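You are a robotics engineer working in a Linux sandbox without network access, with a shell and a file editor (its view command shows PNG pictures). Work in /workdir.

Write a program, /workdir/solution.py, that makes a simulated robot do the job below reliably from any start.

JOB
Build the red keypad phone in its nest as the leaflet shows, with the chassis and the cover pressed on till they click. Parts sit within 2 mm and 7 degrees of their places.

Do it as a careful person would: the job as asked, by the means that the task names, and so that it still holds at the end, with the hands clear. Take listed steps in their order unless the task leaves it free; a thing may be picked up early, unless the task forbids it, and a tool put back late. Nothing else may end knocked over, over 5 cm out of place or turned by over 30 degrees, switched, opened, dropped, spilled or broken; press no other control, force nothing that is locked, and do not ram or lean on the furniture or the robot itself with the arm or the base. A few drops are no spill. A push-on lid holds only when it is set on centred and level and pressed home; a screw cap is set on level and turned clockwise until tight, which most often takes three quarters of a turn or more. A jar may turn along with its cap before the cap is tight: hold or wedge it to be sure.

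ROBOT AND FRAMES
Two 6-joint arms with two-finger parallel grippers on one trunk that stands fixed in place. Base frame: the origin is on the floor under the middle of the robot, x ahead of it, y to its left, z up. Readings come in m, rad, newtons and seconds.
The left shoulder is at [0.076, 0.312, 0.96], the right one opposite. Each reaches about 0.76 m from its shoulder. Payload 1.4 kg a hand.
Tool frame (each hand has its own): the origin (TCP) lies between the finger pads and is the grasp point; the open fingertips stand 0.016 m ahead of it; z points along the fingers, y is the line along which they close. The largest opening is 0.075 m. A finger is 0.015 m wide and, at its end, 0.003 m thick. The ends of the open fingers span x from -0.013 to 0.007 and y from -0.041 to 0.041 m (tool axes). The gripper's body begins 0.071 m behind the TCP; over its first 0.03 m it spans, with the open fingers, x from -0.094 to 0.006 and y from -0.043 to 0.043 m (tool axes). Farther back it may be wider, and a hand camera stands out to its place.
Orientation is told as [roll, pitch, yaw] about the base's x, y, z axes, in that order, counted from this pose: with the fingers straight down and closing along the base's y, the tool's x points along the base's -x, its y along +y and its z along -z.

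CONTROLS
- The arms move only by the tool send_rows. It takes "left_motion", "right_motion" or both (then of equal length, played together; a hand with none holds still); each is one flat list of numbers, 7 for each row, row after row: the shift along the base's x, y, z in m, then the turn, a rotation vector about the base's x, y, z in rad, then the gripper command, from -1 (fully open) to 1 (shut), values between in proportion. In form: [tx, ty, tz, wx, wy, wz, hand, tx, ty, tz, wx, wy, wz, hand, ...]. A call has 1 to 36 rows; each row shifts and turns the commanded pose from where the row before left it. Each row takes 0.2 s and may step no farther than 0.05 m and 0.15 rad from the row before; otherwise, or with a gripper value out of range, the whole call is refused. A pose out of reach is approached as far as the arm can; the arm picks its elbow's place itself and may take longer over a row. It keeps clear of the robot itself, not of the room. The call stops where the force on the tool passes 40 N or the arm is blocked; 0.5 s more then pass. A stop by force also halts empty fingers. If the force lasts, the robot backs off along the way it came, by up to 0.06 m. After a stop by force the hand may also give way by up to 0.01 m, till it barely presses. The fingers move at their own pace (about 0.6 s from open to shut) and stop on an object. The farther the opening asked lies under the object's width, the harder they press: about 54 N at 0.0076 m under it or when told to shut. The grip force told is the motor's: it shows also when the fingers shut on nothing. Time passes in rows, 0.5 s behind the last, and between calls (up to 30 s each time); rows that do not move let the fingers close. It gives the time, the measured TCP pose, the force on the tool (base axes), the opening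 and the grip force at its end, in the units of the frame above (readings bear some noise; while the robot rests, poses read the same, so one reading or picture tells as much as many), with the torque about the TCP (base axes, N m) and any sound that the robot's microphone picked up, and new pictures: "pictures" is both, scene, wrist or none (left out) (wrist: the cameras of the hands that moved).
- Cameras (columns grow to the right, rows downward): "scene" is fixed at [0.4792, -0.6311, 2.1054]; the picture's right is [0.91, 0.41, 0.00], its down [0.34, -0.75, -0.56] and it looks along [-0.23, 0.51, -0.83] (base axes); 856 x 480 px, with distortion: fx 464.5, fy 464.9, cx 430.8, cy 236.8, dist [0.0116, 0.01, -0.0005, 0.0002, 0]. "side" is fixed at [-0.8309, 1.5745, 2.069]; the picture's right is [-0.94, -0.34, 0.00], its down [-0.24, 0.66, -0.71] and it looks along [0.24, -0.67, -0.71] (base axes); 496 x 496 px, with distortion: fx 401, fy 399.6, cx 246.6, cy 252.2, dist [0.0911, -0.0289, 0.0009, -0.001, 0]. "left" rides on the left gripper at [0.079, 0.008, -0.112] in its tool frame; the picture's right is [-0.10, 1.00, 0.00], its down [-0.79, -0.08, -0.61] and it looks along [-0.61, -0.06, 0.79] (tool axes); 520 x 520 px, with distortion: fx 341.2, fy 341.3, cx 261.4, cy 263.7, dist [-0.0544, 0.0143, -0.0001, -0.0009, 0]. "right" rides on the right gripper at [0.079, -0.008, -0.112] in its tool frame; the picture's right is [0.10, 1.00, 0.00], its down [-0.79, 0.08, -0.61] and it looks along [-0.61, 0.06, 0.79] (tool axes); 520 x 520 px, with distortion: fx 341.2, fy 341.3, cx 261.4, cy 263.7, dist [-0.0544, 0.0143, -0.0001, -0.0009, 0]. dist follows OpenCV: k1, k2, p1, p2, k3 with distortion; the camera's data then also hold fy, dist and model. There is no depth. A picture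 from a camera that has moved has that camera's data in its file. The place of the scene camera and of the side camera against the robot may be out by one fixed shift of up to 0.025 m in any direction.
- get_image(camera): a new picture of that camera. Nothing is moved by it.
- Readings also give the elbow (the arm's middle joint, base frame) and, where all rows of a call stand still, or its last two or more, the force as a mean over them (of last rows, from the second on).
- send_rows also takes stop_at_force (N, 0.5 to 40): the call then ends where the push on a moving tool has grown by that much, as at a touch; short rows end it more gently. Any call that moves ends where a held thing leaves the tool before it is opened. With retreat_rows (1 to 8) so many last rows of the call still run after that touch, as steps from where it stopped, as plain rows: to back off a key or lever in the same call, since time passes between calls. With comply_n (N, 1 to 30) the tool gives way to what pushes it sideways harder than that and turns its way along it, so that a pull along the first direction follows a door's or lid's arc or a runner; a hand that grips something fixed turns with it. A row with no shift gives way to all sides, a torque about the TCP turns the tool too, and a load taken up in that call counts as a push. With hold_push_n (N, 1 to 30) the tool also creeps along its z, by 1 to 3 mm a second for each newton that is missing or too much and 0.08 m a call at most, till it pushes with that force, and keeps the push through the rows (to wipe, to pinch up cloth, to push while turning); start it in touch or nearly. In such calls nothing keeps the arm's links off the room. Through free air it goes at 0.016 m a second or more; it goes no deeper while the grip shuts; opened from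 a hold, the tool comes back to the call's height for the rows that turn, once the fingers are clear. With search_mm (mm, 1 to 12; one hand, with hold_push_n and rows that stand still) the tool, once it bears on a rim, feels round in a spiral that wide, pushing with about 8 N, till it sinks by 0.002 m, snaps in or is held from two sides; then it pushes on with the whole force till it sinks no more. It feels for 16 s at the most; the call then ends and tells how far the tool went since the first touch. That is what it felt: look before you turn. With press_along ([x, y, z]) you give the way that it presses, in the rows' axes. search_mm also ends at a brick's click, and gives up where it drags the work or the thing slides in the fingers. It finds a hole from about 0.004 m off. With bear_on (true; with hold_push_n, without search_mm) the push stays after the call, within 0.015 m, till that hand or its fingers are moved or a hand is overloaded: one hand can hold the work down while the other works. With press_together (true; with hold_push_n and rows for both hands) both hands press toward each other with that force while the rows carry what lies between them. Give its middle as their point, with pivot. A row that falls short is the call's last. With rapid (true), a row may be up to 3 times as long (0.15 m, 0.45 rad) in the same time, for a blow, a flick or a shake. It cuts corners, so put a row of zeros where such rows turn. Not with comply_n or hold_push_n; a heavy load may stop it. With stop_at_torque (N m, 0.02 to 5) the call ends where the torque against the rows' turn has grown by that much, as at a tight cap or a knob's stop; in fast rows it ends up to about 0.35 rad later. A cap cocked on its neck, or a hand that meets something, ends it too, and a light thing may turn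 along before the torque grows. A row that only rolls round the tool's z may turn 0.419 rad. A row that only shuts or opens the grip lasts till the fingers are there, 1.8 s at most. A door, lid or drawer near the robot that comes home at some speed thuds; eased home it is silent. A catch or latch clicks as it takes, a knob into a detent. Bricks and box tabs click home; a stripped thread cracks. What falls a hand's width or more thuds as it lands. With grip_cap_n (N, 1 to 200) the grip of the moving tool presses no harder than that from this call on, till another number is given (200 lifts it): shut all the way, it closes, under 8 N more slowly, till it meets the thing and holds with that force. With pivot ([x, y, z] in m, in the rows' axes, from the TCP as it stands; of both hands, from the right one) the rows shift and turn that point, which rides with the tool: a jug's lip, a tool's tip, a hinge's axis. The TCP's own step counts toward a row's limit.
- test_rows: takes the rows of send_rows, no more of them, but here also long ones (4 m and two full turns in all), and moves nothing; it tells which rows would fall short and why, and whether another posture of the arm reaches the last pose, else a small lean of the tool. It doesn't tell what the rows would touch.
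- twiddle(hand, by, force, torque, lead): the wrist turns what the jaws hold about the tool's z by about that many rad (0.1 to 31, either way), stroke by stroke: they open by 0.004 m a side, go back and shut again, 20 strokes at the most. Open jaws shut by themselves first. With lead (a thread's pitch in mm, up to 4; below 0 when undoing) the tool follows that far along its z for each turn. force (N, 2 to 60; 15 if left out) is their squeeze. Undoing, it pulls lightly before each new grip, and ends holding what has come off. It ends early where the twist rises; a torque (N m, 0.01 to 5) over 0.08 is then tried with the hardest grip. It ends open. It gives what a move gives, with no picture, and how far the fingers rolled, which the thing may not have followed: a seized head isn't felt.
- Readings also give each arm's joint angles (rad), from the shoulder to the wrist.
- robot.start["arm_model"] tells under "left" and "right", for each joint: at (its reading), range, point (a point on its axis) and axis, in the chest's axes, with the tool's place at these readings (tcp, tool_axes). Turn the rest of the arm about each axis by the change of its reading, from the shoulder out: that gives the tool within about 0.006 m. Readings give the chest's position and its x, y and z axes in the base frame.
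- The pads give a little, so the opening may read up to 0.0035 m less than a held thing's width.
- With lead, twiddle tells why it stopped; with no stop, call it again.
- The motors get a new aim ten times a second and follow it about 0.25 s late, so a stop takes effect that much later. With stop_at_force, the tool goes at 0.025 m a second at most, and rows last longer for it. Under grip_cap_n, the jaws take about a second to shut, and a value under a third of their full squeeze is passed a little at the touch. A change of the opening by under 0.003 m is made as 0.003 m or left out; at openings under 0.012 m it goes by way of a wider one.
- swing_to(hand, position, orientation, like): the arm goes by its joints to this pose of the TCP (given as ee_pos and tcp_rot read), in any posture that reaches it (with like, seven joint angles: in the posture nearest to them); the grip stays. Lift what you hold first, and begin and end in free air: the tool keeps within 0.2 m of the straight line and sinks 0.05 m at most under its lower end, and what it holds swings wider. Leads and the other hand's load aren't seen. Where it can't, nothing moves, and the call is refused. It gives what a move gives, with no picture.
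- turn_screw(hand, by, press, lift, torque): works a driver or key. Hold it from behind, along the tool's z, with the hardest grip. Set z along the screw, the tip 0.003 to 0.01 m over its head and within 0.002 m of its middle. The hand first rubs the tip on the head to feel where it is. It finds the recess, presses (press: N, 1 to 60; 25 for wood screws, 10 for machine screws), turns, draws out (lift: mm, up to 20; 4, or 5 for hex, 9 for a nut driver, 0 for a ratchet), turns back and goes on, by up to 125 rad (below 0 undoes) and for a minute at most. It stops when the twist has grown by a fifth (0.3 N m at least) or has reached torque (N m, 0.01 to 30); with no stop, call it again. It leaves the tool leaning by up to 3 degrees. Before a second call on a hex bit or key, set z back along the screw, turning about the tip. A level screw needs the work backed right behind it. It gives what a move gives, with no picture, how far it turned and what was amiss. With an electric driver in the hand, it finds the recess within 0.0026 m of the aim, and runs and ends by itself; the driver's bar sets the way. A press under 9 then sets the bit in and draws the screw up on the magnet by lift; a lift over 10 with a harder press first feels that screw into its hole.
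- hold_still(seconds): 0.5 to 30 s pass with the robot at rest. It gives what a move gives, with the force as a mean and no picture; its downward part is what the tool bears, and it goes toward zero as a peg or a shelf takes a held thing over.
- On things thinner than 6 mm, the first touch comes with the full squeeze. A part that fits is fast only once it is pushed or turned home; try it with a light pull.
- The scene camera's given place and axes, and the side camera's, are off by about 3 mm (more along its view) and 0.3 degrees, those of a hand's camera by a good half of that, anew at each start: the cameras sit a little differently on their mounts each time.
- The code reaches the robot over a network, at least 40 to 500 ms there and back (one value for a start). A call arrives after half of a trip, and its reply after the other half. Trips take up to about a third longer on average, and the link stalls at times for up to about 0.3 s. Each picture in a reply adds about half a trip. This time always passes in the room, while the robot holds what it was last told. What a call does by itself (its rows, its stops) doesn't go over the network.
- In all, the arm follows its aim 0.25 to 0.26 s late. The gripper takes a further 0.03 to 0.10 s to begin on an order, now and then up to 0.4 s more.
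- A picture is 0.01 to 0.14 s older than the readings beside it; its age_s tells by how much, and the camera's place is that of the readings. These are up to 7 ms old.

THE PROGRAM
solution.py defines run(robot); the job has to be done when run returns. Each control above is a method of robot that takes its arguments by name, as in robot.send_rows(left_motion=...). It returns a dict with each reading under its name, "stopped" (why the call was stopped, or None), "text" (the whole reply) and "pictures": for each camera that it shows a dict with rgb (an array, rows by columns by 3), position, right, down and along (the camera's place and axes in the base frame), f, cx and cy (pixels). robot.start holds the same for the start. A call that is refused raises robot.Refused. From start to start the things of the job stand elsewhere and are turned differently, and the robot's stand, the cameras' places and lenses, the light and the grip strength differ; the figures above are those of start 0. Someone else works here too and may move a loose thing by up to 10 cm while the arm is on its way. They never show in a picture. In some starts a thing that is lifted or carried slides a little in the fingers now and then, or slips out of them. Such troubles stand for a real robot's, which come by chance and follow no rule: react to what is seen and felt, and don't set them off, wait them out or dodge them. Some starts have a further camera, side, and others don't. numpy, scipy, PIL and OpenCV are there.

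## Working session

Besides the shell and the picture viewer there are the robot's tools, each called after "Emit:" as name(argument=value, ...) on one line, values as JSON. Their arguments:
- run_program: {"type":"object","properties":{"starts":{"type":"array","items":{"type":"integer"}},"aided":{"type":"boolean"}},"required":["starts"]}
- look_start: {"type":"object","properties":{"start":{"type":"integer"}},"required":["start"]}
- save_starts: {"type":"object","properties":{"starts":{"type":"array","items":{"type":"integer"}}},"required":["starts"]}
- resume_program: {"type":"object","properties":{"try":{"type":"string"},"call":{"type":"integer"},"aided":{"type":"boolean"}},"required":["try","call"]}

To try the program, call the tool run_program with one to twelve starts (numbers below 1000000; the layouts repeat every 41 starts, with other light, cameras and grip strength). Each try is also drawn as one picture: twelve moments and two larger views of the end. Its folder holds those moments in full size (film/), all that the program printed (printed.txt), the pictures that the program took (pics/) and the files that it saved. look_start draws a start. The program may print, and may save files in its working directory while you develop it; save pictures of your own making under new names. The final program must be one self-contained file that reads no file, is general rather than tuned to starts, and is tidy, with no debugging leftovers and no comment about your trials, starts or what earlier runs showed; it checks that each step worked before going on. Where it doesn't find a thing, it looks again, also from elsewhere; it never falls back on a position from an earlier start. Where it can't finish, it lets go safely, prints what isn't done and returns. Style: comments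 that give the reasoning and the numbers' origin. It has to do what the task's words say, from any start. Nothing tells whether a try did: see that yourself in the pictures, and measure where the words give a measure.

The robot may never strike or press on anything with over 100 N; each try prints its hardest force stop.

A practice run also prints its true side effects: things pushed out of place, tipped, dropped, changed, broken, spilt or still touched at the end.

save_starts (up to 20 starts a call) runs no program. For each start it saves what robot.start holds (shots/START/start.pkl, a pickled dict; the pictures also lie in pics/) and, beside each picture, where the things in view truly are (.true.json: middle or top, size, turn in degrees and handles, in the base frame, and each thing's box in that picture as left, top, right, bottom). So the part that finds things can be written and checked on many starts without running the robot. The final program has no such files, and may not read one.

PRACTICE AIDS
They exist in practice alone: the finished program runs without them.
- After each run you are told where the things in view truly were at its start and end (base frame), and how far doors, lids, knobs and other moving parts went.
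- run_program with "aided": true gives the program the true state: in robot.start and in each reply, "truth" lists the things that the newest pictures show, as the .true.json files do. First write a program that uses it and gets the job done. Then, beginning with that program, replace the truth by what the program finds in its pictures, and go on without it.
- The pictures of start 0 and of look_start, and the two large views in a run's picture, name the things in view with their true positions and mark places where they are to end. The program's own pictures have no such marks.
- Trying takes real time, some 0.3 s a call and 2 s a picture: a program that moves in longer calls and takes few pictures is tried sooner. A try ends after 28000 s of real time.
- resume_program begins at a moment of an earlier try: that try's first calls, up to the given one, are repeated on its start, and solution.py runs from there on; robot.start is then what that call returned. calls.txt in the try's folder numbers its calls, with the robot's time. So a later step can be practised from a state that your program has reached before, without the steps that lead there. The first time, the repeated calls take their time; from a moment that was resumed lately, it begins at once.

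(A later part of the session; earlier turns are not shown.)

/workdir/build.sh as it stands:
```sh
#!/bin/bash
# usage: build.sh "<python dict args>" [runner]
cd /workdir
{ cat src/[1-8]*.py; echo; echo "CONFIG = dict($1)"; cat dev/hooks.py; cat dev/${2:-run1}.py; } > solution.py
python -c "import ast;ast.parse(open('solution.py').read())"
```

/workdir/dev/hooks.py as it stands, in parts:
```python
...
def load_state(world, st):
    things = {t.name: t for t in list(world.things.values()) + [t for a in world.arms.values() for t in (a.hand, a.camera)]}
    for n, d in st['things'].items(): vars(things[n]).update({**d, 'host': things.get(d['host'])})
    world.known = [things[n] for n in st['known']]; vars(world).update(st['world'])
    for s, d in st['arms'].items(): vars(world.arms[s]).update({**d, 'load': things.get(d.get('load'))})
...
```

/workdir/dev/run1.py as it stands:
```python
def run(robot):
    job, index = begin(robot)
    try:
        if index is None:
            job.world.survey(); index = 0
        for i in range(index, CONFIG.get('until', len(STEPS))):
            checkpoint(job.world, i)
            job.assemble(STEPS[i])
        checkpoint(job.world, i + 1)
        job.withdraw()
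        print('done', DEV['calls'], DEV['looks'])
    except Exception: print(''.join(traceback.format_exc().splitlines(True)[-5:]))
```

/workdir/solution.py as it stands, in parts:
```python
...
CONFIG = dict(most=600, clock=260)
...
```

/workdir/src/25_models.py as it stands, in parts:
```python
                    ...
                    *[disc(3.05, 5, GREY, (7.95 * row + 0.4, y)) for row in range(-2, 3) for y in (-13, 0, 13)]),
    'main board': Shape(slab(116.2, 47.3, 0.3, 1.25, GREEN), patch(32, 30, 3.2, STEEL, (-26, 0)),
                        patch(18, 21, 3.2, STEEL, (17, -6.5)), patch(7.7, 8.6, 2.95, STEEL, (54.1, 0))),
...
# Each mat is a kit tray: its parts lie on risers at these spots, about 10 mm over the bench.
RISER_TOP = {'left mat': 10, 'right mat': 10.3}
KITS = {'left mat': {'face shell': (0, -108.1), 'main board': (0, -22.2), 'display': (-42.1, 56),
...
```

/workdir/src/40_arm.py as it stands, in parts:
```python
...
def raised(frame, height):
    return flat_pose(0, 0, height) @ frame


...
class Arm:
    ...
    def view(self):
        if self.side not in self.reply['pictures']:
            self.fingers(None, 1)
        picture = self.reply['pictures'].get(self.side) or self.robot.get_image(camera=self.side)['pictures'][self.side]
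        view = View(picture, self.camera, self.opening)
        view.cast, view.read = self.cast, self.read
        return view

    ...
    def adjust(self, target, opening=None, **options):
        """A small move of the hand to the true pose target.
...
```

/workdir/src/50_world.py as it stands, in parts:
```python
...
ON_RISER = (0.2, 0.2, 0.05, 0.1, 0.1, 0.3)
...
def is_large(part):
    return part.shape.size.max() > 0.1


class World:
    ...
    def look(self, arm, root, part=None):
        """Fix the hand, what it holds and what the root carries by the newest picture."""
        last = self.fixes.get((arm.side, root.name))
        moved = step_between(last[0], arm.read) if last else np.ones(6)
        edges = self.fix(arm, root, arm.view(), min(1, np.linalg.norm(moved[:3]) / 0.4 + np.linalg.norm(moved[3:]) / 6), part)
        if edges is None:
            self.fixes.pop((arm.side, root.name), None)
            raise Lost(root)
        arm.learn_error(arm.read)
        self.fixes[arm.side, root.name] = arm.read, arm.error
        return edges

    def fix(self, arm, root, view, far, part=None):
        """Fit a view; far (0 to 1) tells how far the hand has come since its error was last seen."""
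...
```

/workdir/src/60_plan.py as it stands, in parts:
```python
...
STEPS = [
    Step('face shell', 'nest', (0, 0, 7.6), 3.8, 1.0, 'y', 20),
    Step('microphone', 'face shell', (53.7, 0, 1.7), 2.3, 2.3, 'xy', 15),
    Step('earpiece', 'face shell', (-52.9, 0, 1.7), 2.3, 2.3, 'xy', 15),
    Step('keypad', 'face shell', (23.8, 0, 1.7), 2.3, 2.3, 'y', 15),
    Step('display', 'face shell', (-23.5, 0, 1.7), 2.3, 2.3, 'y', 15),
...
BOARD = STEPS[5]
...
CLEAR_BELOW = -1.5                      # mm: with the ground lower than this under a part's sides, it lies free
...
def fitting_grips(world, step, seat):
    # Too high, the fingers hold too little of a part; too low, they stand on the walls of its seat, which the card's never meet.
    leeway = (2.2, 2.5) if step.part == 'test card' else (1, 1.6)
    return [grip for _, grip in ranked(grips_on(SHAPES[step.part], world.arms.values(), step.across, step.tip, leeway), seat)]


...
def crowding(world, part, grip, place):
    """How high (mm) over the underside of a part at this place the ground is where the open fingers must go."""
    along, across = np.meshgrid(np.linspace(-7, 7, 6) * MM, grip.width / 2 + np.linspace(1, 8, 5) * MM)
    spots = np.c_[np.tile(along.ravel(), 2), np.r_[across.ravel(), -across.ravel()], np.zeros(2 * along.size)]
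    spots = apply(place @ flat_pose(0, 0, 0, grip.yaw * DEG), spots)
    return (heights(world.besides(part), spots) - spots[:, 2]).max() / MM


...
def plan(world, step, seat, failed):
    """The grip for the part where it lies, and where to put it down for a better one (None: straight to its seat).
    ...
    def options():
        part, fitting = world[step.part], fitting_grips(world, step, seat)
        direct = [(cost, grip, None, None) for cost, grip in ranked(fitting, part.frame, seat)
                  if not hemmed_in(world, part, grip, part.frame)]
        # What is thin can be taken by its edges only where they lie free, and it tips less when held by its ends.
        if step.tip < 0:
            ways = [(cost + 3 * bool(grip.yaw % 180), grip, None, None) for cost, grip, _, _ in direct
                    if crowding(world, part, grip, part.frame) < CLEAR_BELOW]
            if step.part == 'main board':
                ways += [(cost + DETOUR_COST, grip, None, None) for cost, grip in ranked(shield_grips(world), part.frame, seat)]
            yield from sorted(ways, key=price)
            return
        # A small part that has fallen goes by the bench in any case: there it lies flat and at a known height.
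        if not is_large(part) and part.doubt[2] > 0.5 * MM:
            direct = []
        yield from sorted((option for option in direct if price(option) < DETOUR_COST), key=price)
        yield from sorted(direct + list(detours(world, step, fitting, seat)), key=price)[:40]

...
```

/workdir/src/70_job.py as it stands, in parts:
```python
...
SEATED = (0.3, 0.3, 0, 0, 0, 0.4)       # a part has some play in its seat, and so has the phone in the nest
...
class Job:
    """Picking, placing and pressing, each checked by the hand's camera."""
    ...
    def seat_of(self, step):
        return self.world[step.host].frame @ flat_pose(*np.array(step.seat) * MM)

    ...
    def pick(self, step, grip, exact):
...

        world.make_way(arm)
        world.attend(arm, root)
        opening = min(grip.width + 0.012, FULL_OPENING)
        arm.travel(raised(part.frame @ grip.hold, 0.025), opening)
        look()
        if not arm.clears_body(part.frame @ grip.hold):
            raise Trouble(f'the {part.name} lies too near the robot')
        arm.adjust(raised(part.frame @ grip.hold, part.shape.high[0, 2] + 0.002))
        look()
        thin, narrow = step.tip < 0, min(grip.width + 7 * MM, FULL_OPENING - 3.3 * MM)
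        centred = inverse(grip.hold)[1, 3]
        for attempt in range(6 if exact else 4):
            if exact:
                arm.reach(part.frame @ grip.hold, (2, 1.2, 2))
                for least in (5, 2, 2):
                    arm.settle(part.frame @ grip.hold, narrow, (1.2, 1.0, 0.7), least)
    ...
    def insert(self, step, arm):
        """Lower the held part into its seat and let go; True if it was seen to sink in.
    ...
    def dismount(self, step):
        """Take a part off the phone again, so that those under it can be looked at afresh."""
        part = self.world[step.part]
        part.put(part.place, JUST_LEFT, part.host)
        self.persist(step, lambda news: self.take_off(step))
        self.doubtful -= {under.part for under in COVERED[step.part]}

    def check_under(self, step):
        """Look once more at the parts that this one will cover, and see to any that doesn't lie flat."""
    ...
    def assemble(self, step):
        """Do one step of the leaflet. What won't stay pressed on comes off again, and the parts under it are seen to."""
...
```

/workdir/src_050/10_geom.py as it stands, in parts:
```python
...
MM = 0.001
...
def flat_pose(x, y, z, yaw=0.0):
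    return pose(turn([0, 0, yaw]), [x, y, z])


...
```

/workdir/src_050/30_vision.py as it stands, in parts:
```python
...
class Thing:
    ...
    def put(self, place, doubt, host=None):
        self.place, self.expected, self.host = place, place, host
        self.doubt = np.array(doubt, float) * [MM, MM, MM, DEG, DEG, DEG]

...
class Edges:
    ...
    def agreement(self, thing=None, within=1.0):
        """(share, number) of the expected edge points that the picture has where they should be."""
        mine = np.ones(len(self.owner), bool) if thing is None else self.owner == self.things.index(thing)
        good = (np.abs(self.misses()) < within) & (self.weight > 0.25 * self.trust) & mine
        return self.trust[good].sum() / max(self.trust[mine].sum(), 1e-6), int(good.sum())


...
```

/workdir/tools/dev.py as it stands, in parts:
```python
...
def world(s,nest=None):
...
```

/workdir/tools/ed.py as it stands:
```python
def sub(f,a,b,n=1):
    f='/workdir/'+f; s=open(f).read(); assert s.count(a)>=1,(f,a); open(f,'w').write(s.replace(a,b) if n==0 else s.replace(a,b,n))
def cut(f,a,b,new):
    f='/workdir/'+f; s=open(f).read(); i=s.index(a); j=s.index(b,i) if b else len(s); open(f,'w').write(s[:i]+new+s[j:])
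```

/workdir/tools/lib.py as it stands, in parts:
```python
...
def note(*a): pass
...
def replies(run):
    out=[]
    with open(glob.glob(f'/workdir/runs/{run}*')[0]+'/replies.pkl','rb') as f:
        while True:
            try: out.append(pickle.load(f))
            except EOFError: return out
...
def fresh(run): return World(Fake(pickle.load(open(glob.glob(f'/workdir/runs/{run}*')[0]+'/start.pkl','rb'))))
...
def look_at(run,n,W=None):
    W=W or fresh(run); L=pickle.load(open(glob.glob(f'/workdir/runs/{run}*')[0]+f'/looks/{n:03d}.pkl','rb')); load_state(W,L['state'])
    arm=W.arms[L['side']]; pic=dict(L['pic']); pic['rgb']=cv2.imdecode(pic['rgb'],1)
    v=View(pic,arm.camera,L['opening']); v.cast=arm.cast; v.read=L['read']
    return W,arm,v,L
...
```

```bash
cd /workdir && cat > /tmp/e.py <<'E'
from ed import *
J='src/70_job.py'
sub(J,"arm.adjust(raised(part.frame @ grip.hold, part.shape.high[0, 2] + 0.002))","arm.adjust(raised(part.frame @ grip.hold, part.shape.high[0, 2] + (2 - min(step.tip, 0)) * MM))")
cut('src/50_world.py',"        edges = self.fix(arm, root, arm.view(), min(1,","        if edges is None:\n            self.fixes.pop","""        view, far = arm.view(), min(1, np.linalg.norm(moved[:3]) / 0.4 + np.linalg.norm(moved[3:]) / 6)
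        edges = self.fix(arm, root, view, far, part)
        # Close over a part there may be too little else in view; then the part itself has to do.
        if edges is None and part is not None and part.host is root:
            edges = self.fix(arm, root, view, far)
""")
sub('dev/run1.py',"            job.assemble(STEPS[i])\n","""            if i == 6 and CONFIG.get('redo') and int(robot.start['left_ee_pos'][0] * 1e4) % CONFIG['redo'] == 0:
                note('FORCED REDO'); job.check_under(STEPS[6]); job.dismount(BOARD); job.assemble(BOARD)
            job.assemble(STEPS[i])
""")
E
PYTHONPATH=tools:$PYTHONPATH python /tmp/e.py; cat > /tmp/q.py <<'E'
import sys; sys.path.insert(0,'tools')
from lib import *
for n in (57,59):
    W,arm,v,L=look_at('050_start154',n); p=W['main board']
    for d in (ON_RISER,(1,1,.1,.1,.1,3)):
        p.put(p.expected,d,p.host)
        e=W.fix(arm,W['left mat'],v,0.1,p); print(n,d[0],e and e.agreement(), (lambda e:e and e.agreement())(W.fix(arm,W['left mat'],v,0.1)))
# plans for the card and the rest in a few layouts
for run in ('050_start154','050_start156','050_start160','050_start151'):
    W=fresh(run); ck=pickle.load(open(glob.glob(f'/workdir/runs/{run}')[0]+'/check0.pkl','rb')); load_state(W,ck['state'])
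    lib_allowed=allowed
    import lib; lib.allowed=lambda *a:True
    j=Job.__new__(Job); j.world=W; out=[]
    for st in STEPS:
        seat=j.seat_of(st); g,stage=plan(W,st,seat,[]); out.append(f"{g.arm.side[0]}{g.yaw}/{g.lean}{'s' if stage is not None else ''}{'' if crowding(W,W[st.part],g,W[st.part].frame)<CLEAR_BELOW else '!'}" if g else 'None')
        W[st.part].put(flat_pose(*np.array(st.seat)*MM),SEATED,W[st.host])
    print(run,' '.join(out))
E
python /tmp/q.py; python - <<'E'
import json,glob,pickle
for s in (161,163,167,168,169,162,164,170,171,174,185,197):
    print(s,s%41,end=' | ')
print()
import sys
for s in range(41):
    T={}
    for f in glob.glob(f'/workdir/shots/{s}/pics/*.true.json'):
        for t in json.load(open(f))['things']: T[t['name']]=t
    print(s,T['test card']['centre'][0] if 'test card' in T else None,end='; ')
E
```

```text
57 0.2 (np.float64(0.9391304347826088), 294) (np.float64(0.9427536231884059), 295)
57 1 None (np.float64(0.9429602888086642), 296)
59 0.2 (np.float64(0.9843260188087773), 292) (np.float64(0.988244514106583), 293)
59 1 None (np.float64(0.9882903981264636), 294)
050_start154 l180/-5 l0/0 l0/-5 l0/0 l180/-5 l180/-5 l180/-5! r0/0s r0/-5s r0/-5s r0/-5s r180/0s r180/30 r180/0s r0/0s!
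050_start156 l0/15 l90/25 l90/25 l0/20 l0/10 l0/15 r180/20! r90/15s r90/20s r90/20s r180/10 r0/0s r90/20 r180/15 None
050_start160 l0/0s l90/20s l180/-5s l180/0s l180/0s l90/30! r0/-5! r90/20s r90/20 r90/20 r180/0 r180/5 r90/25 r180/0 None
050_start151 l0/5 l0/10 l0/0 l0/5 l0/0 l0/5 r180/5! r90/20s r90/20s r90/25s r180/5 r180/15 r90/15 r180/10 r180/10!
161 38 | 163 40 | 167 3 | 168 4 | 169 5 | 162 39 | 164 0 | 170 6 | 171 7 | 174 10 | 185 21 | 197 33 | 
0 0.605; 1 0.571; 2 0.473; 3 0.442; 4 0.446; 5 0.484; 6 0.458; 7 0.587; 8 0.47; 9 0.51; 10 0.598; 11 0.481; 12 0.48; 13 0.544; 14 0.526; 15 0.501; 16 0.549; 17 0.487; 18 0.501; 19 0.528; 20 0.484; 21 0.577; 22 0.502; 23 0.552; 24 0.482; 25 0.534; 26 0.488; 27 0.523; 28 0.584; 29 0.476; 30 0.558; 31 0.525; 32 0.489; 33 0.584; 34 0.479; 35 0.439; 36 0.604; 37 0.609; 38 0.548; 39 0.625; 40 0.539; 
```

```bash
cd /workdir && cat > /tmp/e.py <<'E'
from ed import *
P='src/60_plan.py'
sub(P,"            if step.part == 'main board':\n","            if step is BOARD and fallen:\n")
sub(P,"        if not is_large(part) and part.doubt[2] > 0.5 * MM:\n","        if fallen and not is_large(part):\n")
sub(P,"        part, fitting = world[step.part], fitting_grips(world, step, seat)\n","        part, fitting = world[step.part], fitting_grips(world, step, seat)\n        fallen = part.doubt[2] > 0.5 * MM\n")
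E
PYTHONPATH=tools:$PYTHONPATH python /tmp/e.py; sed -i "s/^for n in (57,59):/for n in ():/; s/('050_start154','050_start156','050_start160','050_start151')/('050_start160',)/" /tmp/q.py; python /tmp/q.py; grep -n "def plan" -A38 src/60_plan.py | sed -n 1,40p
```

```text
050_start160 l0/0s l90/20s l180/-5s l180/0s l180/0s r180/35 r0/-5! r90/20s r90/20 r90/20 r180/0 r180/5 r90/25 r180/0 None
153:def plan(world, step, seat, failed):
154-    """The grip for the part where it lies, and where to put it down for a better one (None: straight to its seat).
155-
156-    failed lists the grips (side, yaw, lean) that have been tried in vain at this place. If no grip reaches, both are None.
157-    """
158-    def price(option):
159-        return option[0] + 2 * failed.count(name_of(option[1]))
160-
161-    def options():
162-        part, fitting = world[step.part], fitting_grips(world, step, seat)
163-        fallen = part.doubt[2] > 0.5 * MM
164-        direct = [(cost, grip, None, None) for cost, grip in ranked(fitting, part.frame, seat)
165-                  if not hemmed_in(world, part, grip, part.frame)]
166-        # What is thin can be taken by its edges only where they lie free, and it tips less when held by its ends.
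167-        if step.tip < 0:
168-            ways = [(cost + 3 * bool(grip.yaw % 180), grip, None, None) for cost, grip, _, _ in direct
169-                    if crowding(world, part, grip, part.frame) < CLEAR_BELOW]
170-            if step is BOARD and fallen:
171-                ways += [(cost + DETOUR_COST, grip, None, None) for cost, grip in ranked(shield_grips(world), part.frame, seat)]
172-            yield from sorted(ways, key=price)
173-            return
174-        # A small part that has fallen goes by the bench in any case: there it lies flat and at a known height.
175-        if fallen and not is_large(part):
176-            direct = []
177-        yield from sorted((option for option in direct if price(option) < DETOUR_COST), key=price)
178-        yield from sorted(direct + list(detours(world, step, fitting, seat)), key=price)[:40]
179-
180-    lying = world[step.part].frame
181-    for cost, grip, stage, later in options():
182-        if cost < np.inf and (allowed(world, grip, lying, seat) if stage is None
183-                              else allowed(world, grip, lying, stage) and allowed(world, later, stage, seat)):
184-            return grip, stage
185-    return None, None
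186-
187-
188-def outlooks(arm, spot):
189-    """The cost and the poses of the hand with its fingertips at a spot, turned 60 degrees to either side if it reaches."""
190-    for swing, lean in product((60, 45, 30), (10, 20, 30, 40)):
191-        turns = [tool_axes(arm.heading(spot) + side * swing * DEG, lean * DEG) for side in (-1, 1)]
--
```

```bash
cd /workdir && cp -r src src_054 && ./build.sh "most=3000, clock=2550, redo=4" run1 && python tools/names.py solution.py | head -5; python - <<'E'
import pickle,glob
for s in (161,162,163,164,167,168,169,171,174,197,200,201):
    f=glob.glob(f'/workdir/shots/{s%41}/start.pkl')
    if f: print(s,int(pickle.load(open(f[0],'rb'))['left_ee_pos'][0]*1e4)%4,end='; ')
E
```

```text
unused globals ['GOLD', 'json', 'run', 'time']
unused methods []
long lines 17 >120: 50
161 3; 162 3; 163 0; 164 1; 167 3; 168 1; 169 2; 171 3; 174 2; 197 0; 200 3; 201 2; 
```

Emit:
run_program(starts=[161,162,163,164,167,168,169,171,174,197,200,201], aided=true)

```text
start 161: the program ran to its end; ended at 1539 s after 805 calls; force stops 0; side effects: none; picture: runs/054_start161/film.png
truly, at the start (base frame, m): face shell middle [0.31, 0.152, 0.755], turned -79.0 degrees; earpiece middle [0.528, 0.239, 0.752], turned -79.0 degrees; display middle [0.463, 0.226, 0.752], turned -79.0 degrees; keypad middle [0.479, 0.143, 0.752], turned -79.0 degrees; main board middle [0.395, 0.169, 0.751], turned -79.0 degrees; camera middle [0.535, -0.255, 0.753], turned -85.0 degrees; torch lamp middle [0.539, -0.299, 0.753], turned -85.0 degrees; loudspeaker middle [0.479, -0.385, 0.753], turned -85.0 degrees; vibration motor middle [0.544, -0.343, 0.753], turned -85.0 degrees; small battery middle [0.469, -0.271, 0.753], turned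 -85.0 degrees; aerial middle [0.474, -0.333, 0.753], turned -85.0 degrees; test card middle [0.548, -0.387, 0.75], turned -85.0 degrees; chassis middle [0.351, -0.258, 0.749], turned -40.0 degrees; battery cover middle [0.295, -0.069, 0.744], turned -16.0 degrees; blue parts mat middle [0.422, -0.332, 0.745], turned -85.0 degrees; blue parts mat middle [0.416, 0.173, 0.745], turned -79.0 degrees
truly, at the end (base frame, m): face shell middle [0.434, -0.09, 0.753], turned -90.0 degrees; earpiece middle [0.435, -0.036, 0.752], turned -90.0 degrees; display middle [0.434, -0.066, 0.752], turned -90.0 degrees; keypad middle [0.434, -0.114, 0.752], turned -90.0 degrees; main board middle [0.435, -0.089, 0.756], turned -90.0 degrees; camera middle [0.427, -0.039, 0.762], turned -91.0 degrees; torch lamp middle [0.45, -0.039, 0.762], turned -90.0 degrees; small battery middle [0.434, -0.117, 0.762], turned -90.0 degrees; chassis middle [0.434, -0.09, 0.758], turned -90.0 degrees; battery cover middle [0.434, -0.09, 0.763], turned -90.0 degrees; thumb nut middle [0.319, 0.402, 0.747], turned -90.0 degrees; thumb nut middle [0.319, 0.46, 0.747], turned -90.0 degrees; stop sleeve middle [0.389, 0.406, 0.752], turned -90.0 degrees; stop sleeve middle [0.389, 0.354, 0.752], turned -90.0 degrees; stop sleeve middle [0.389, 0.458, 0.752], turned -90.0 degrees; thumb nut middle [0.319, 0.518, 0.747], turned -90.0 degrees
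done 805 174

start 162: the program ran to its end; ended at 1915 s after 845 calls; force stops 0; side effects: none; picture: runs/054_start162/film.png
truly, at the start (base frame, m): face shell middle [0.343, 0.27, 0.755], turned -85.0 degrees; display middle [0.503, 0.326, 0.752], turned -85.0 degrees; keypad middle [0.51, 0.243, 0.752], turned -85.0 degrees; main board middle [0.429, 0.278, 0.751], turned -85.0 degrees; camera middle [0.642, -0.139, 0.753], turned -97.0 degrees; torch lamp middle [0.636, -0.183, 0.753], turned -97.0 degrees; loudspeaker middle [0.559, -0.254, 0.753], turned -97.0 degrees; vibration motor middle [0.631, -0.227, 0.753], turned -97.0 degrees; small battery middle [0.573, -0.14, 0.753], turned -97.0 degrees; aerial middle [0.565, -0.202, 0.753], turned -97.0 degrees; test card middle [0.625, -0.27, 0.75], turned -97.0 degrees; chassis middle [0.335, 0.075, 0.746], turned -41.0 degrees; battery cover middle [0.385, -0.17, 0.747], turned 145.0 degrees; thumb nut middle [0.369, 0.494, 0.747], turned -90.0 degrees; thumb nut middle [0.369, 0.552, 0.747], turned -90.0 degrees; stop sleeve middle [0.439, 0.504, 0.752], turned -90.0 degrees
truly, at the end (base frame, m): face shell middle [0.484, 0.06, 0.753], turned -90.0 degrees; display middle [0.484, 0.083, 0.752], turned -90.0 degrees; keypad middle [0.484, 0.036, 0.752], turned -90.0 degrees; main board middle [0.484, 0.059, 0.756], turned -90.0 degrees; camera middle [0.477, 0.11, 0.762], turned -90.0 degrees; loudspeaker middle [0.485, 0.092, 0.762], turned -90.0 degrees; vibration motor middle [0.484, 0.077, 0.762], turned -90.0 degrees; small battery middle [0.573, -0.14, 0.753], turned -97.0 degrees; aerial middle [0.484, 0.006, 0.762], turned -90.0 degrees; test card middle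 [0.626, -0.262, 0.75], turned -100.0 degrees; chassis middle [0.484, 0.06, 0.758], turned -90.0 degrees; battery cover middle [0.385, -0.169, 0.747], turned 145.0 degrees; thumb nut middle [0.369, 0.494, 0.747], turned -90.0 degrees; thumb nut middle [0.369, 0.552, 0.747], turned -90.0 degrees; stop sleeve middle [0.439, 0.504, 0.752], turned -90.0 degrees; blue parts mat middle [0.451, 0.28, 0.745], turned -85.0 degrees
    self.persist(step, lambda news: news and self.is_home(step) or self.fit_part(step, failed))
                                                                   ~~~~~~~~~~~~~^^^^^^^^^^^^^^
  File "solution.py", line 1913, in fit_part
    raise Trouble(f'no grip takes the {part.name} where it lies')
<run_path>.Trouble: no grip takes the test card where it lies

start 163: the program ran to its end; ended at 1527 s after 865 calls; force stops 0; side effects: none; picture: runs/054_start163/film.png
truly, at the start (base frame, m): face shell middle [0.315, 0.2, 0.755], turned -97.0 degrees; earpiece middle [0.548, 0.215, 0.752], turned -97.0 degrees; display middle [0.483, 0.223, 0.752], turned -97.0 degrees; keypad middle [0.473, 0.14, 0.752], turned -97.0 degrees; microphone middle [0.539, 0.132, 0.752], turned -97.0 degrees; main board middle [0.4, 0.19, 0.751], turned -97.0 degrees; camera middle [0.529, -0.178, 0.753], turned -86.0 degrees; torch lamp middle [0.533, -0.222, 0.753], turned -86.0 degrees; loudspeaker middle [0.471, -0.307, 0.753], turned -86.0 degrees; vibration motor middle [0.536, -0.266, 0.753], turned -86.0 degrees; small battery middle [0.462, -0.193, 0.753], turned -86.0 degrees; aerial middle [0.467, -0.255, 0.753], turned -86.0 degrees; test card middle [0.539, -0.31, 0.75], turned -86.0 degrees; chassis middle [0.29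, -0.113, 0.747], turned 80.0 degrees; battery cover middle [0.384, -0.378, 0.746], turned 162.0 degrees; thumb nut middle [0.319, 0.452, 0.747], turned -90.0 degrees
truly, at the end (base frame, m): face shell middle [0.434, -0.04, 0.753], turned -90.0 degrees; earpiece middle [0.435, 0.012, 0.752], turned -90.0 degrees; display middle [0.434, -0.017, 0.752], turned -90.0 degrees; keypad middle [0.435, -0.065, 0.752], turned -90.0 degrees; main board middle [0.435, -0.041, 0.756], turned -90.0 degrees; small battery middle [0.435, -0.068, 0.762], turned -90.0 degrees; chassis middle [0.434, -0.04, 0.758], turned -90.0 degrees; battery cover middle [0.434, -0.04, 0.763], turned -90.0 degrees; thumb nut middle [0.319, 0.394, 0.747], turned -90.0 degrees; thumb nut middle [0.319, 0.452, 0.747], turned -90.0 degrees; thumb nut middle [0.319, 0.51, 0.747], turned -90.0 degrees; stop sleeve middle [0.389, 0.404, 0.752], turned -90.0 degrees; stop sleeve middle [0.389, 0.456, 0.752], turned -90.0 degrees; stop sleeve middle [0.389, 0.508, 0.752], turned -90.0 degrees; thumb nut middle [0.319, 0.568, 0.747], turned -90.0 degrees; stop sleeve middle [0.389, 0.56, 0.752], turned -90.0 degrees
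done 865 200

start 164: the program ran to its end; ended at 1961 s after 1055 calls; force stops 0; side effects: none; picture: runs/054_start164/film.png
truly, at the start (base frame, m): face shell middle [0.363, 0.349, 0.755], turned -106.0 degrees; earpiece middle [0.596, 0.327, 0.752], turned -106.0 degrees; display middle [0.533, 0.345, 0.752], turned -106.0 degrees; keypad middle [0.51, 0.264, 0.752], turned -106.0 degrees; main board middle [0.446, 0.325, 0.751], turned -106.0 degrees; camera middle [0.591, -0.109, 0.753], turned -84.0 degrees; loudspeaker middle [0.536, -0.239, 0.753], turned -84.0 degrees; small battery middle [0.524, -0.126, 0.753], turned -84.0 degrees; aerial middle [0.531, -0.188, 0.753], turned -84.0 degrees; test card middle [0.605, -0.24, 0.75], turned -84.0 degrees; chassis middle [0.339, -0.117, 0.748], turned -85.0 degrees; battery cover middle [0.462, -0.247, 0.747], turned 77.0 degrees; blue parts mat middle [0.467, 0.319, 0.745], turned -106.0 degrees; thumb nut middle [0.369, 0.494, 0.747], turned -90.0 degrees; blue parts mat middle [0.478, -0.187, 0.745], turned -84.0 degrees
truly, at the end (base frame, m): face shell middle [0.484, 0.061, 0.753], turned -90.0 degrees; display middle [0.484, 0.084, 0.752], turned -89.0 degrees; keypad middle [0.485, 0.037, 0.752], turned -90.0 degrees; main board middle [0.485, 0.06, 0.756], turned -90.0 degrees; loudspeaker middle [0.484, 0.094, 0.762], turned -90.0 degrees; small battery middle [0.485, 0.033, 0.762], turned -90.0 degrees; aerial middle [0.485, 0.007, 0.762], turned -89.0 degrees; test card middle [0.485, 0.063, 0.762], turned -89.0 degrees; chassis middle [0.484, 0.061, 0.758], turned -90.0 degrees; battery cover middle [0.484, 0.061, 0.763], turned -90.0 degrees; thumb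 nut middle [0.369, 0.494, 0.747], turned -90.0 degrees; thumb nut middle [0.369, 0.552, 0.747], turned -90.0 degrees; stop sleeve middle [0.439, 0.504, 0.752], turned -90.0 degrees; blue parts mat middle [0.467, 0.319, 0.745], turned -106.0 degrees; stop sleeve middle [0.439, 0.556, 0.752], turned -90.0 degrees; thumb nut middle [0.369, 0.61, 0.747], turned -90.0 degrees
done 1055 241

start 167: the program ran to its end; ended at 1776 s after 952 calls; force stops 0; side effects: none; picture: runs/054_start167/film.png
truly, at the start (base frame, m): face shell middle [0.239, 0.249, 0.755], turned -84.0 degrees; earpiece middle [0.463, 0.316, 0.752], turned -84.0 degrees; display middle [0.398, 0.309, 0.752], turned -84.0 degrees; keypad middle [0.407, 0.225, 0.752], turned -84.0 degrees; main board middle [0.325, 0.258, 0.751], turned -84.0 degrees; camera middle [0.473, -0.168, 0.753], turned -104.0 degrees; torch lamp middle [0.463, -0.211, 0.753], turned -104.0 degrees; loudspeaker middle [0.378, -0.272, 0.753], turned -104.0 degrees; vibration motor middle [0.452, -0.253, 0.753], turned -104.0 degrees; small battery middle [0.405, -0.161, 0.753], turned -104.0 degrees; aerial middle [0.39, -0.222, 0.753], turned -104.0 degrees; test card middle [0.442, -0.296, 0.75], turned -104.0 degrees; chassis middle [0.211, -0.25, 0.749], turned -105.0 degrees; battery cover middle [0.238, 0.021, 0.744], turned 158.0 degrees; blue parts mat middle [0.347, 0.261, 0.745], turned -84.0 degrees; blue parts mat middle [0.341, -0.203, 0.745], turned -104.0 degrees
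truly, at the end (base frame, m): face shell middle [0.384, 0.06, 0.753], turned -90.0 degrees; display middle [0.385, 0.083, 0.752], turned -90.0 degrees; keypad middle [0.385, 0.036, 0.752], turned -90.0 degrees; main board middle [0.385, 0.06, 0.756], turned -90.0 degrees; chassis middle [0.384, 0.06, 0.758], turned -90.0 degrees; battery cover middle [0.384, 0.06, 0.763], turned -90.0 degrees; stop sleeve middle [0.339, 0.504, 0.752], turned -90.0 degrees; blue parts mat middle [0.347, 0.261, 0.745], turned -84.0 degrees; stop sleeve middle [0.339, 0.556, 0.752], turned -90.0 degrees; stop sleeve middle [0.339, 0.608, 0.752], turned -90.0 degrees; blue parts mat middle [0.341, -0.203, 0.745], turned -104.0 degrees; clamp bar middle [0.449, 0.594, 0.745], turned -90.0 degrees; stop sleeve middle [0.339, 0.66, 0.752], turned -90.0 degrees; thumb nut middle [0.269, 0.668, 0.747], turned -90.0 degrees; clamp bar middle [0.449, 0.65, 0.745], turned -90.0 degrees
done 952 191

start 168: the program ran to its end; ended at 1557 s after 841 calls; force stops 0; side effects: none; picture: runs/054_start168/film.png
truly, at the start (base frame, m): face shell middle [0.263, 0.246, 0.755], turned -92.0 degrees; earpiece middle [0.494, 0.28, 0.752], turned -92.0 degrees; display middle [0.428, 0.283, 0.752], turned -92.0 degrees; keypad middle [0.425, 0.199, 0.752], turned -92.0 degrees; main board middle [0.349, 0.243, 0.751], turned -92.0 degrees; camera middle [0.441, -0.149, 0.753], turned -88.0 degrees; torch lamp middle [0.443, -0.193, 0.753], turned -88.0 degrees; loudspeaker middle [0.378, -0.276, 0.753], turned -88.0 degrees; vibration motor middle [0.445, -0.237, 0.753], turned -88.0 degrees; small battery middle [0.373, -0.162, 0.753], turned -88.0 degrees;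 aerial middle [0.376, -0.224, 0.753], turned -88.0 degrees; test card middle [0.446, -0.281, 0.75], turned -88.0 degrees; chassis middle [0.239, 0.016, 0.746], turned 28.0 degrees; battery cover middle [0.516, 0.047, 0.744], turned -91.0 degrees; blue parts mat middle [0.324, -0.22, 0.745], turned -88.0 degrees; blue parts mat middle [0.371, 0.242, 0.745], turned -92.0 degrees
truly, at the end (base frame, m): face shell middle [0.384, 0.01, 0.753], turned -90.0 degrees; display middle [0.384, 0.034, 0.752], turned -90.0 degrees; keypad middle [0.384, -0.014, 0.752], turned -90.0 degrees; main board middle [0.384, 0.01, 0.756], turned -90.0 degrees; loudspeaker middle [0.384, 0.043, 0.762], turned -90.0 degrees; small battery middle [0.384, -0.017, 0.762], turned -90.0 degrees; test card middle [0.384, 0.013, 0.762], turned -90.0 degrees; chassis middle [0.384, 0.01, 0.758], turned -90.0 degrees; battery cover middle [0.384, 0.01, 0.763], turned -90.0 degrees; thumb nut middle [0.269, 0.444, 0.747], turned -90.0 degrees; stop sleeve middle [0.339, 0.454, 0.752], turned -90.0 degrees; thumb nut middle [0.269, 0.502, 0.747], turned -90.0 degrees; stop sleeve middle [0.339, 0.506, 0.752], turned -90.0 degrees; thumb nut middle [0.269, 0.56, 0.747], turned -90.0 degrees; stop sleeve middle [0.339, 0.558, 0.752], turned -90.0 degrees; blue parts mat middle [0.324, -0.22, 0.745], turned -88.0 degrees
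done 841 187

start 169: the program ran to its end; ended at 2119 s after 1020 calls; force stops 1, the hardest at 40 N; side effects: none; picture: runs/054_start169/film.png
truly, at the start (base frame, m): face shell middle [0.245, 0.265, 0.755], turned -110.0 degrees; earpiece middle [0.475, 0.224, 0.752], turned -110.0 degrees; display middle [0.413, 0.247, 0.752], turned -110.0 degrees; keypad middle [0.384, 0.168, 0.752], turned -110.0 degrees; microphone middle [0.446, 0.145, 0.752], turned -110.0 degrees; main board middle [0.325, 0.235, 0.751], turned -110.0 degrees; camera middle [0.484, -0.142, 0.753], turned -90.0 degrees; torch lamp middle [0.484, -0.186, 0.753], turned -90.0 degrees; loudspeaker middle [0.416, -0.266, 0.753], turned -90.0 degrees; vibration motor middle [0.484, -0.23, 0.753], turned -90.0 degrees; small battery middle [0.416, -0.152, 0.753], turned -90.0 degrees; aerial middle [0.416, -0.214, 0.753], turned -90.0 degrees; test card middle [0.484, -0.274, 0.75], turned -90.0 degrees; chassis middle [0.254, -0.054, 0.746], turned 22.0 degrees; battery cover middle [0.457, -0.353, 0.744], turned 160.0 degrees; thumb nut middle [0.269, 0.444, 0.747], turned -90.0 degrees
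truly, at the end (base frame, m): face shell middle [0.384, 0.01, 0.753], turned -90.0 degrees; display middle [0.385, 0.033, 0.752], turned -90.0 degrees; keypad middle [0.384, -0.014, 0.752], turned -90.0 degrees; main board middle [0.385, 0.01, 0.756], turned -90.0 degrees; small battery middle [0.385, -0.018, 0.762], turned -90.0 degrees; chassis middle [0.384, 0.01, 0.758], turned -90.0 degrees; battery cover middle [0.384, 0.01, 0.763], turned -89.0 degrees; thumb nut middle [0.269, 0.444, 0.747], turned -90.0 degrees; stop sleeve middle [0.339, 0.454, 0.752], turned -90.0 degrees; thumb nut middle [0.269, 0.502, 0.747], turned -90.0 degrees; stop sleeve middle [0.339, 0.506, 0.752], turned -90.0 degrees; thumb nut middle [0.269, 0.56, 0.747], turned -90.0 degrees; stop sleeve middle [0.339, 0.558, 0.752], turned -90.0 degrees; blue parts mat middle [0.346, 0.227, 0.745], turned -110.0 degrees; stop sleeve middle [0.339, 0.61, 0.752], turned -90.0 degrees; thumb nut middle [0.269, 0.618, 0.747], turned -90.0 degrees
done 1020 239

start 171: the program ran to its end; ended at 193 s after 33 calls; force stops 0; side effects: none; picture: runs/054_start171/film.png
truly, at the start (base frame, m): face shell middle [0.28, 0.222, 0.755], turned -78.0 degrees; earpiece middle [0.496, 0.313, 0.752], turned -78.0 degrees; display middle [0.431, 0.299, 0.752], turned -78.0 degrees; keypad middle [0.449, 0.217, 0.752], turned -78.0 degrees; main board middle [0.364, 0.241, 0.751], turned -78.0 degrees; camera middle [0.606, -0.177, 0.753], turned -98.0 degrees; torch lamp middle [0.6, -0.221, 0.753], turned -98.0 degrees; loudspeaker middle [0.521, -0.291, 0.753], turned -98.0 degrees; vibration motor middle [0.594, -0.264, 0.753], turned -98.0 degrees; small battery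 middle [0.537, -0.178, 0.753], turned -98.0 degrees; aerial middle [0.528, -0.239, 0.753], turned -98.0 degrees; chassis middle [0.296, -0.01, 0.746], turned -63.0 degrees; battery cover middle [0.403, -0.215, 0.747], turned -115.0 degrees; blue parts mat middle [0.385, 0.246, 0.745], turned -78.0 degrees; thumb nut middle [0.319, 0.444, 0.747], turned -90.0 degrees; blue parts mat middle [0.478, -0.226, 0.745], turned -98.0 degrees
truly, at the end (base frame, m): face shell middle [0.304, 0.202, 0.755], turned -79.0 degrees; earpiece middle [0.496, 0.313, 0.752], turned -78.0 degrees; display middle [0.431, 0.299, 0.752], turned -78.0 degrees; keypad middle [0.449, 0.217, 0.752], turned -78.0 degrees; microphone middle [0.514, 0.231, 0.752], turned -78.0 degrees; main board middle [0.364, 0.241, 0.751], turned -78.0 degrees; loudspeaker middle [0.521, -0.291, 0.753], turned -98.0 degrees; vibration motor middle [0.594, -0.264, 0.753], turned -98.0 degrees; small battery middle [0.537, -0.178, 0.753], turned -98.0 degrees; test card middle [0.587, -0.308, 0.75], turned -98.0 degrees; chassis middle [0.296, -0.01, 0.746], turned -63.0 degrees; battery cover middle [0.403, -0.215, 0.747], turned -115.0 degrees; thumb nut middle [0.319, 0.444, 0.747], turned -90.0 degrees; thumb nut middle [0.319, 0.502, 0.747], turned -90.0 degrees; stop sleeve middle [0.389, 0.454, 0.752], turned -90.0 degrees; stop sleeve middle [0.389, 0.506, 0.752], turned -90.0 degrees
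    self.arm, way, after = plan_swing(world, part)
                           ~~~~~~~~~~^^^^^^^^^^^^^
  File "solution.py", line 1514, in plan_swing
    raise Trouble(f'no hand reaches the {part.name}')
<run_path>.Trouble: no hand reaches the face shell

start 174: the program ran to its end; ended at 2018 s after 1073 calls; force stops 0; side effects: none; picture: runs/054_start174/film.png
truly, at the start (base frame, m): face shell middle [0.35, 0.287, 0.755], turned -102.0 degrees; display middle [0.519, 0.295, 0.752], turned -102.0 degrees; keypad middle [0.502, 0.213, 0.752], turned -102.0 degrees; microphone middle [0.567, 0.199, 0.752], turned -102.0 degrees; main board middle [0.434, 0.269, 0.751], turned -102.0 degrees; camera middle [0.603, -0.104, 0.753], turned -92.0 degrees; torch lamp middle [0.601, -0.148, 0.753], turned -92.0 degrees; loudspeaker middle [0.53, -0.225, 0.753], turned -92.0 degrees; small battery middle [0.534, -0.111, 0.753], turned -92.0 degrees; aerial middle [0.532, -0.173, 0.753], turned -92.0 degrees; test card middle [0.598, -0.236, 0.75], turned -92.0 degrees; chassis middle [0.35, 0.034, 0.746], turned 40.0 degrees; battery cover middle [0.375, -0.254, 0.747], turned -41.0 degrees; thumb nut middle [0.369, 0.552, 0.747], turned -90.0 degrees; thumb nut middle [0.369, 0.494, 0.747], turned -90.0 degrees; thumb nut middle [0.369, 0.61, 0.747], turned -90.0 degrees
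truly, at the end (base frame, m): face shell middle [0.484, 0.06, 0.753], turned -90.0 degrees; display middle [0.484, 0.084, 0.752], turned -90.0 degrees; keypad middle [0.484, 0.037, 0.752], turned -90.0 degrees; main board middle [0.485, 0.06, 0.756], turned -90.0 degrees; small battery middle [0.484, 0.033, 0.762], turned -90.0 degrees; chassis middle [0.484, 0.06, 0.758], turned -90.0 degrees; battery cover middle [0.484, 0.06, 0.763], turned -90.0 degrees; thumb nut middle [0.369, 0.494, 0.747], turned -90.0 degrees; thumb nut middle [0.369, 0.552, 0.747], turned -90.0 degrees; stop sleeve middle [0.439, 0.504, 0.752], turned -90.0 degrees; blue parts mat middle [0.456, 0.265, 0.745], turned -102.0 degrees; stop sleeve middle [0.439, 0.556, 0.752], turned -90.0 degrees; thumb nut middle [0.369, 0.61, 0.747], turned -90.0 degrees; stop sleeve middle [0.439, 0.608, 0.752], turned -90.0 degrees; thumb nut middle [0.369, 0.668, 0.747], turned -90.0 degrees; stop sleeve middle [0.439, 0.66, 0.752], turned -90.0 degrees
done 1073 235

start 197: the program ran to its end; ended at 2231 s after 1087 calls; force stops 0; side effects: none; picture: runs/054_start197/film.png
truly, at the start (base frame, m): face shell middle [0.381, 0.254, 0.755], turned -98.0 degrees; earpiece middle [0.615, 0.263, 0.752], turned -98.0 degrees; display middle [0.55, 0.272, 0.752], turned -98.0 degrees; keypad middle [0.538, 0.189, 0.752], turned -98.0 degrees; main board middle [0.466, 0.242, 0.751], turned -98.0 degrees; loudspeaker middle [0.516, -0.266, 0.753], turned -90.0 degrees; small battery middle [0.516, -0.152, 0.753], turned -90.0 degrees; aerial middle [0.516, -0.214, 0.753], turned -90.0 degrees; test card middle [0.584, -0.274, 0.75], turned -90.0 degrees; chassis middle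 [0.322, -0.283, 0.748], turned -117.0 degrees; battery cover middle [0.693, -0.3, 0.744], turned -103.0 degrees; thumb nut middle [0.369, 0.444, 0.747], turned -90.0 degrees; thumb nut middle [0.369, 0.502, 0.747], turned -90.0 degrees; thumb nut middle [0.369, 0.56, 0.747], turned -90.0 degrees; stop sleeve middle [0.439, 0.454, 0.752], turned -90.0 degrees; stop sleeve middle [0.439, 0.506, 0.752], turned -90.0 degrees
truly, at the end (base frame, m): face shell middle [0.484, 0.01, 0.753], turned -90.0 degrees; display middle [0.485, 0.033, 0.752], turned -90.0 degrees; keypad middle [0.484, -0.015, 0.752], turned -90.0 degrees; main board middle [0.485, 0.009, 0.756], turned -91.0 degrees; camera middle [0.478, 0.06, 0.762], turned -91.0 degrees; torch lamp middle [0.5, 0.06, 0.762], turned -90.0 degrees; loudspeaker middle [0.485, 0.043, 0.762], turned -91.0 degrees; vibration motor middle [0.485, 0.028, 0.762], turned -91.0 degrees; small battery middle [0.516, -0.151, 0.753], turned -90.0 degrees; aerial middle [0.483, -0.044, 0.762], turned -91.0 degrees; test card middle [0.473, 0.01, 0.765], turned -93.0 degrees; chassis middle [0.484, 0.01, 0.758], turned -91.0 degrees; battery cover middle [0.693, -0.3, 0.744], turned -103.0 degrees; thumb nut middle [0.369, 0.444, 0.747], turned -90.0 degrees; thumb nut middle [0.369, 0.502, 0.747], turned -90.0 degrees; stop sleeve middle [0.439, 0.454, 0.752], turned -90.0 degrees
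    self.persist(step, lambda news: news and self.is_home(step) or self.fit_part(step, failed))
                                                                   ~~~~~~~~~~~~~^^^^^^^^^^^^^^
  File "solution.py", line 1913, in fit_part
    raise Trouble(f'no grip takes the {part.name} where it lies')
<run_path>.Trouble: no grip takes the test card where it lies

start 200: the program ran to its end; ended at 2171 s after 1038 calls; force stops 0; side effects: none; picture: runs/054_start200/film.png
truly, at the start (base frame, m): face shell middle [0.362, 0.293, 0.755], turned -92.0 degrees; earpiece middle [0.593, 0.327, 0.752], turned -92.0 degrees; display middle [0.527, 0.329, 0.752], turned -92.0 degrees; keypad middle [0.524, 0.245, 0.752], turned -92.0 degrees; main board middle [0.448, 0.29, 0.751], turned -92.0 degrees; camera middle [0.622, -0.101, 0.753], turned -98.0 degrees; loudspeaker middle [0.538, -0.214, 0.753], turned -98.0 degrees; vibration motor middle [0.61, -0.188, 0.753], turned -98.0 degrees; small battery middle [0.554, -0.101, 0.753], turned -98.0 degrees; aerial middle [0.545, -0.163, 0.753], turned -98.0 degrees; test card middle [0.604, -0.232, 0.75], turned -98.0 degrees; chassis middle [0.501, -0.283, 0.747], turned 17.0 degrees; battery cover middle [0.36, 0.033, 0.744], turned -158.0 degrees; thumb nut middle [0.369, 0.494, 0.747], turned -90.0 degrees; thumb nut middle [0.369, 0.552, 0.747], turned -90.0 degrees; thumb nut middle [0.369, 0.61, 0.747], turned -90.0 degrees
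truly, at the end (base frame, m): face shell middle [0.484, 0.06, 0.753], turned -90.0 degrees; display middle [0.484, 0.083, 0.752], turned -90.0 degrees; keypad middle [0.484, 0.035, 0.752], turned -90.0 degrees; main board middle [0.485, 0.059, 0.756], turned -90.0 degrees; small battery middle [0.485, 0.032, 0.762], turned -90.0 degrees; chassis middle [0.484, 0.06, 0.758], turned -90.0 degrees; battery cover middle [0.484, 0.06, 0.763], turned -90.0 degrees; thumb nut middle [0.369, 0.494, 0.747], turned -90.0 degrees; thumb nut middle [0.369, 0.552, 0.747], turned -90.0 degrees; stop sleeve middle [0.439, 0.504, 0.752], turned -90.0 degrees; blue parts mat middle [0.47, 0.289, 0.745], turned -92.0 degrees; stop sleeve middle [0.439, 0.556, 0.752], turned -90.0 degrees; thumb nut middle [0.369, 0.61, 0.747], turned -90.0 degrees; stop sleeve middle [0.439, 0.608, 0.752], turned -90.0 degrees; thumb nut middle [0.369, 0.668, 0.747], turned -90.0 degrees; stop sleeve middle [0.439, 0.66, 0.752], turned -90.0 degrees
done 1038 217

start 201: the program ran to its end; ended at 2551 s after 1375 calls; force stops 0; side effects: kp speaker is still touched; picture: runs/054_start201/film.png
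truly, at the start (base frame, m): face shell middle [0.334, 0.16, 0.755], turned -89.0 degrees; display middle [0.497, 0.206, 0.752], turned -89.0 degrees; keypad middle [0.499, 0.122, 0.752], turned -89.0 degrees; main board middle [0.42, 0.162, 0.751], turned -89.0 degrees; loudspeaker middle [0.541, -0.404, 0.753], turned -85.0 degrees; small battery middle [0.531, -0.291, 0.753], turned -85.0 degrees; aerial middle [0.536, -0.353, 0.753], turned -85.0 degrees; test card middle [0.609, -0.406, 0.75], turned -85.0 degrees; chassis middle [0.396, -0.298, 0.749], turned -38.0 degrees; battery cover middle [0.588, -0.16, 0.744], turned 116.0 degrees; thumb nut middle [0.369, 0.402, 0.747], turned -90.0 degrees; thumb nut middle [0.369, 0.46, 0.747], turned -90.0 degrees; thumb nut middle [0.369, 0.344, 0.747], turned -90.0 degrees; thumb nut middle [0.369, 0.518, 0.747], turned -90.0 degrees; stop sleeve middle [0.439, 0.406, 0.752], turned -90.0 degrees; stop sleeve middle [0.439, 0.354, 0.752], turned -90.0 degrees
truly, at the end (base frame, m): face shell middle [0.484, -0.09, 0.753], turned -90.0 degrees; earpiece middle [0.485, -0.037, 0.752], turned -91.0 degrees; display middle [0.484, -0.067, 0.752], turned -90.0 degrees; keypad middle [0.484, -0.114, 0.752], turned -91.0 degrees; microphone middle [0.484, -0.144, 0.752], turned -91.0 degrees; main board middle [0.484, -0.09, 0.756], turned -91.0 degrees; camera middle [0.477, -0.039, 0.762], turned -91.0 degrees; torch lamp middle [0.5, -0.04, 0.762], turned -90.0 degrees; loudspeaker middle [0.485, -0.058, 0.764], turned -91.0 degrees; vibration motor middle [0.484, -0.072, 0.762], turned -91.0 degrees; small battery middle [0.531, -0.291, 0.753], turned -85.0 degrees; aerial middle [0.483, -0.143, 0.762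], turned -91.0 degrees; test card middle [0.609, -0.406, 0.75], turned -85.0 degrees; chassis middle [0.484, -0.09, 0.758], turned -91.0 degrees; battery cover middle [0.588, -0.16, 0.744], turned 116.0 degrees; thumb nut middle [0.369, 0.402, 0.747], turned -90.0 degrees
    reply = self.robot.send_rows(**{**rows, 'pictures': 'wrist' if first + 36 >= len(aims) else 'none', **options})
  File "solution.py", line 2040, in call
    if s.n > CONFIG.get('most', 1200) or DEV['clock'] > CONFIG.get('clock', 9999): raise RuntimeError('call budget')
                                                                                   ^^^^^^^^^^^^^^^^^^^^^^^^^^^^^^^^^
RuntimeError: call budget
```

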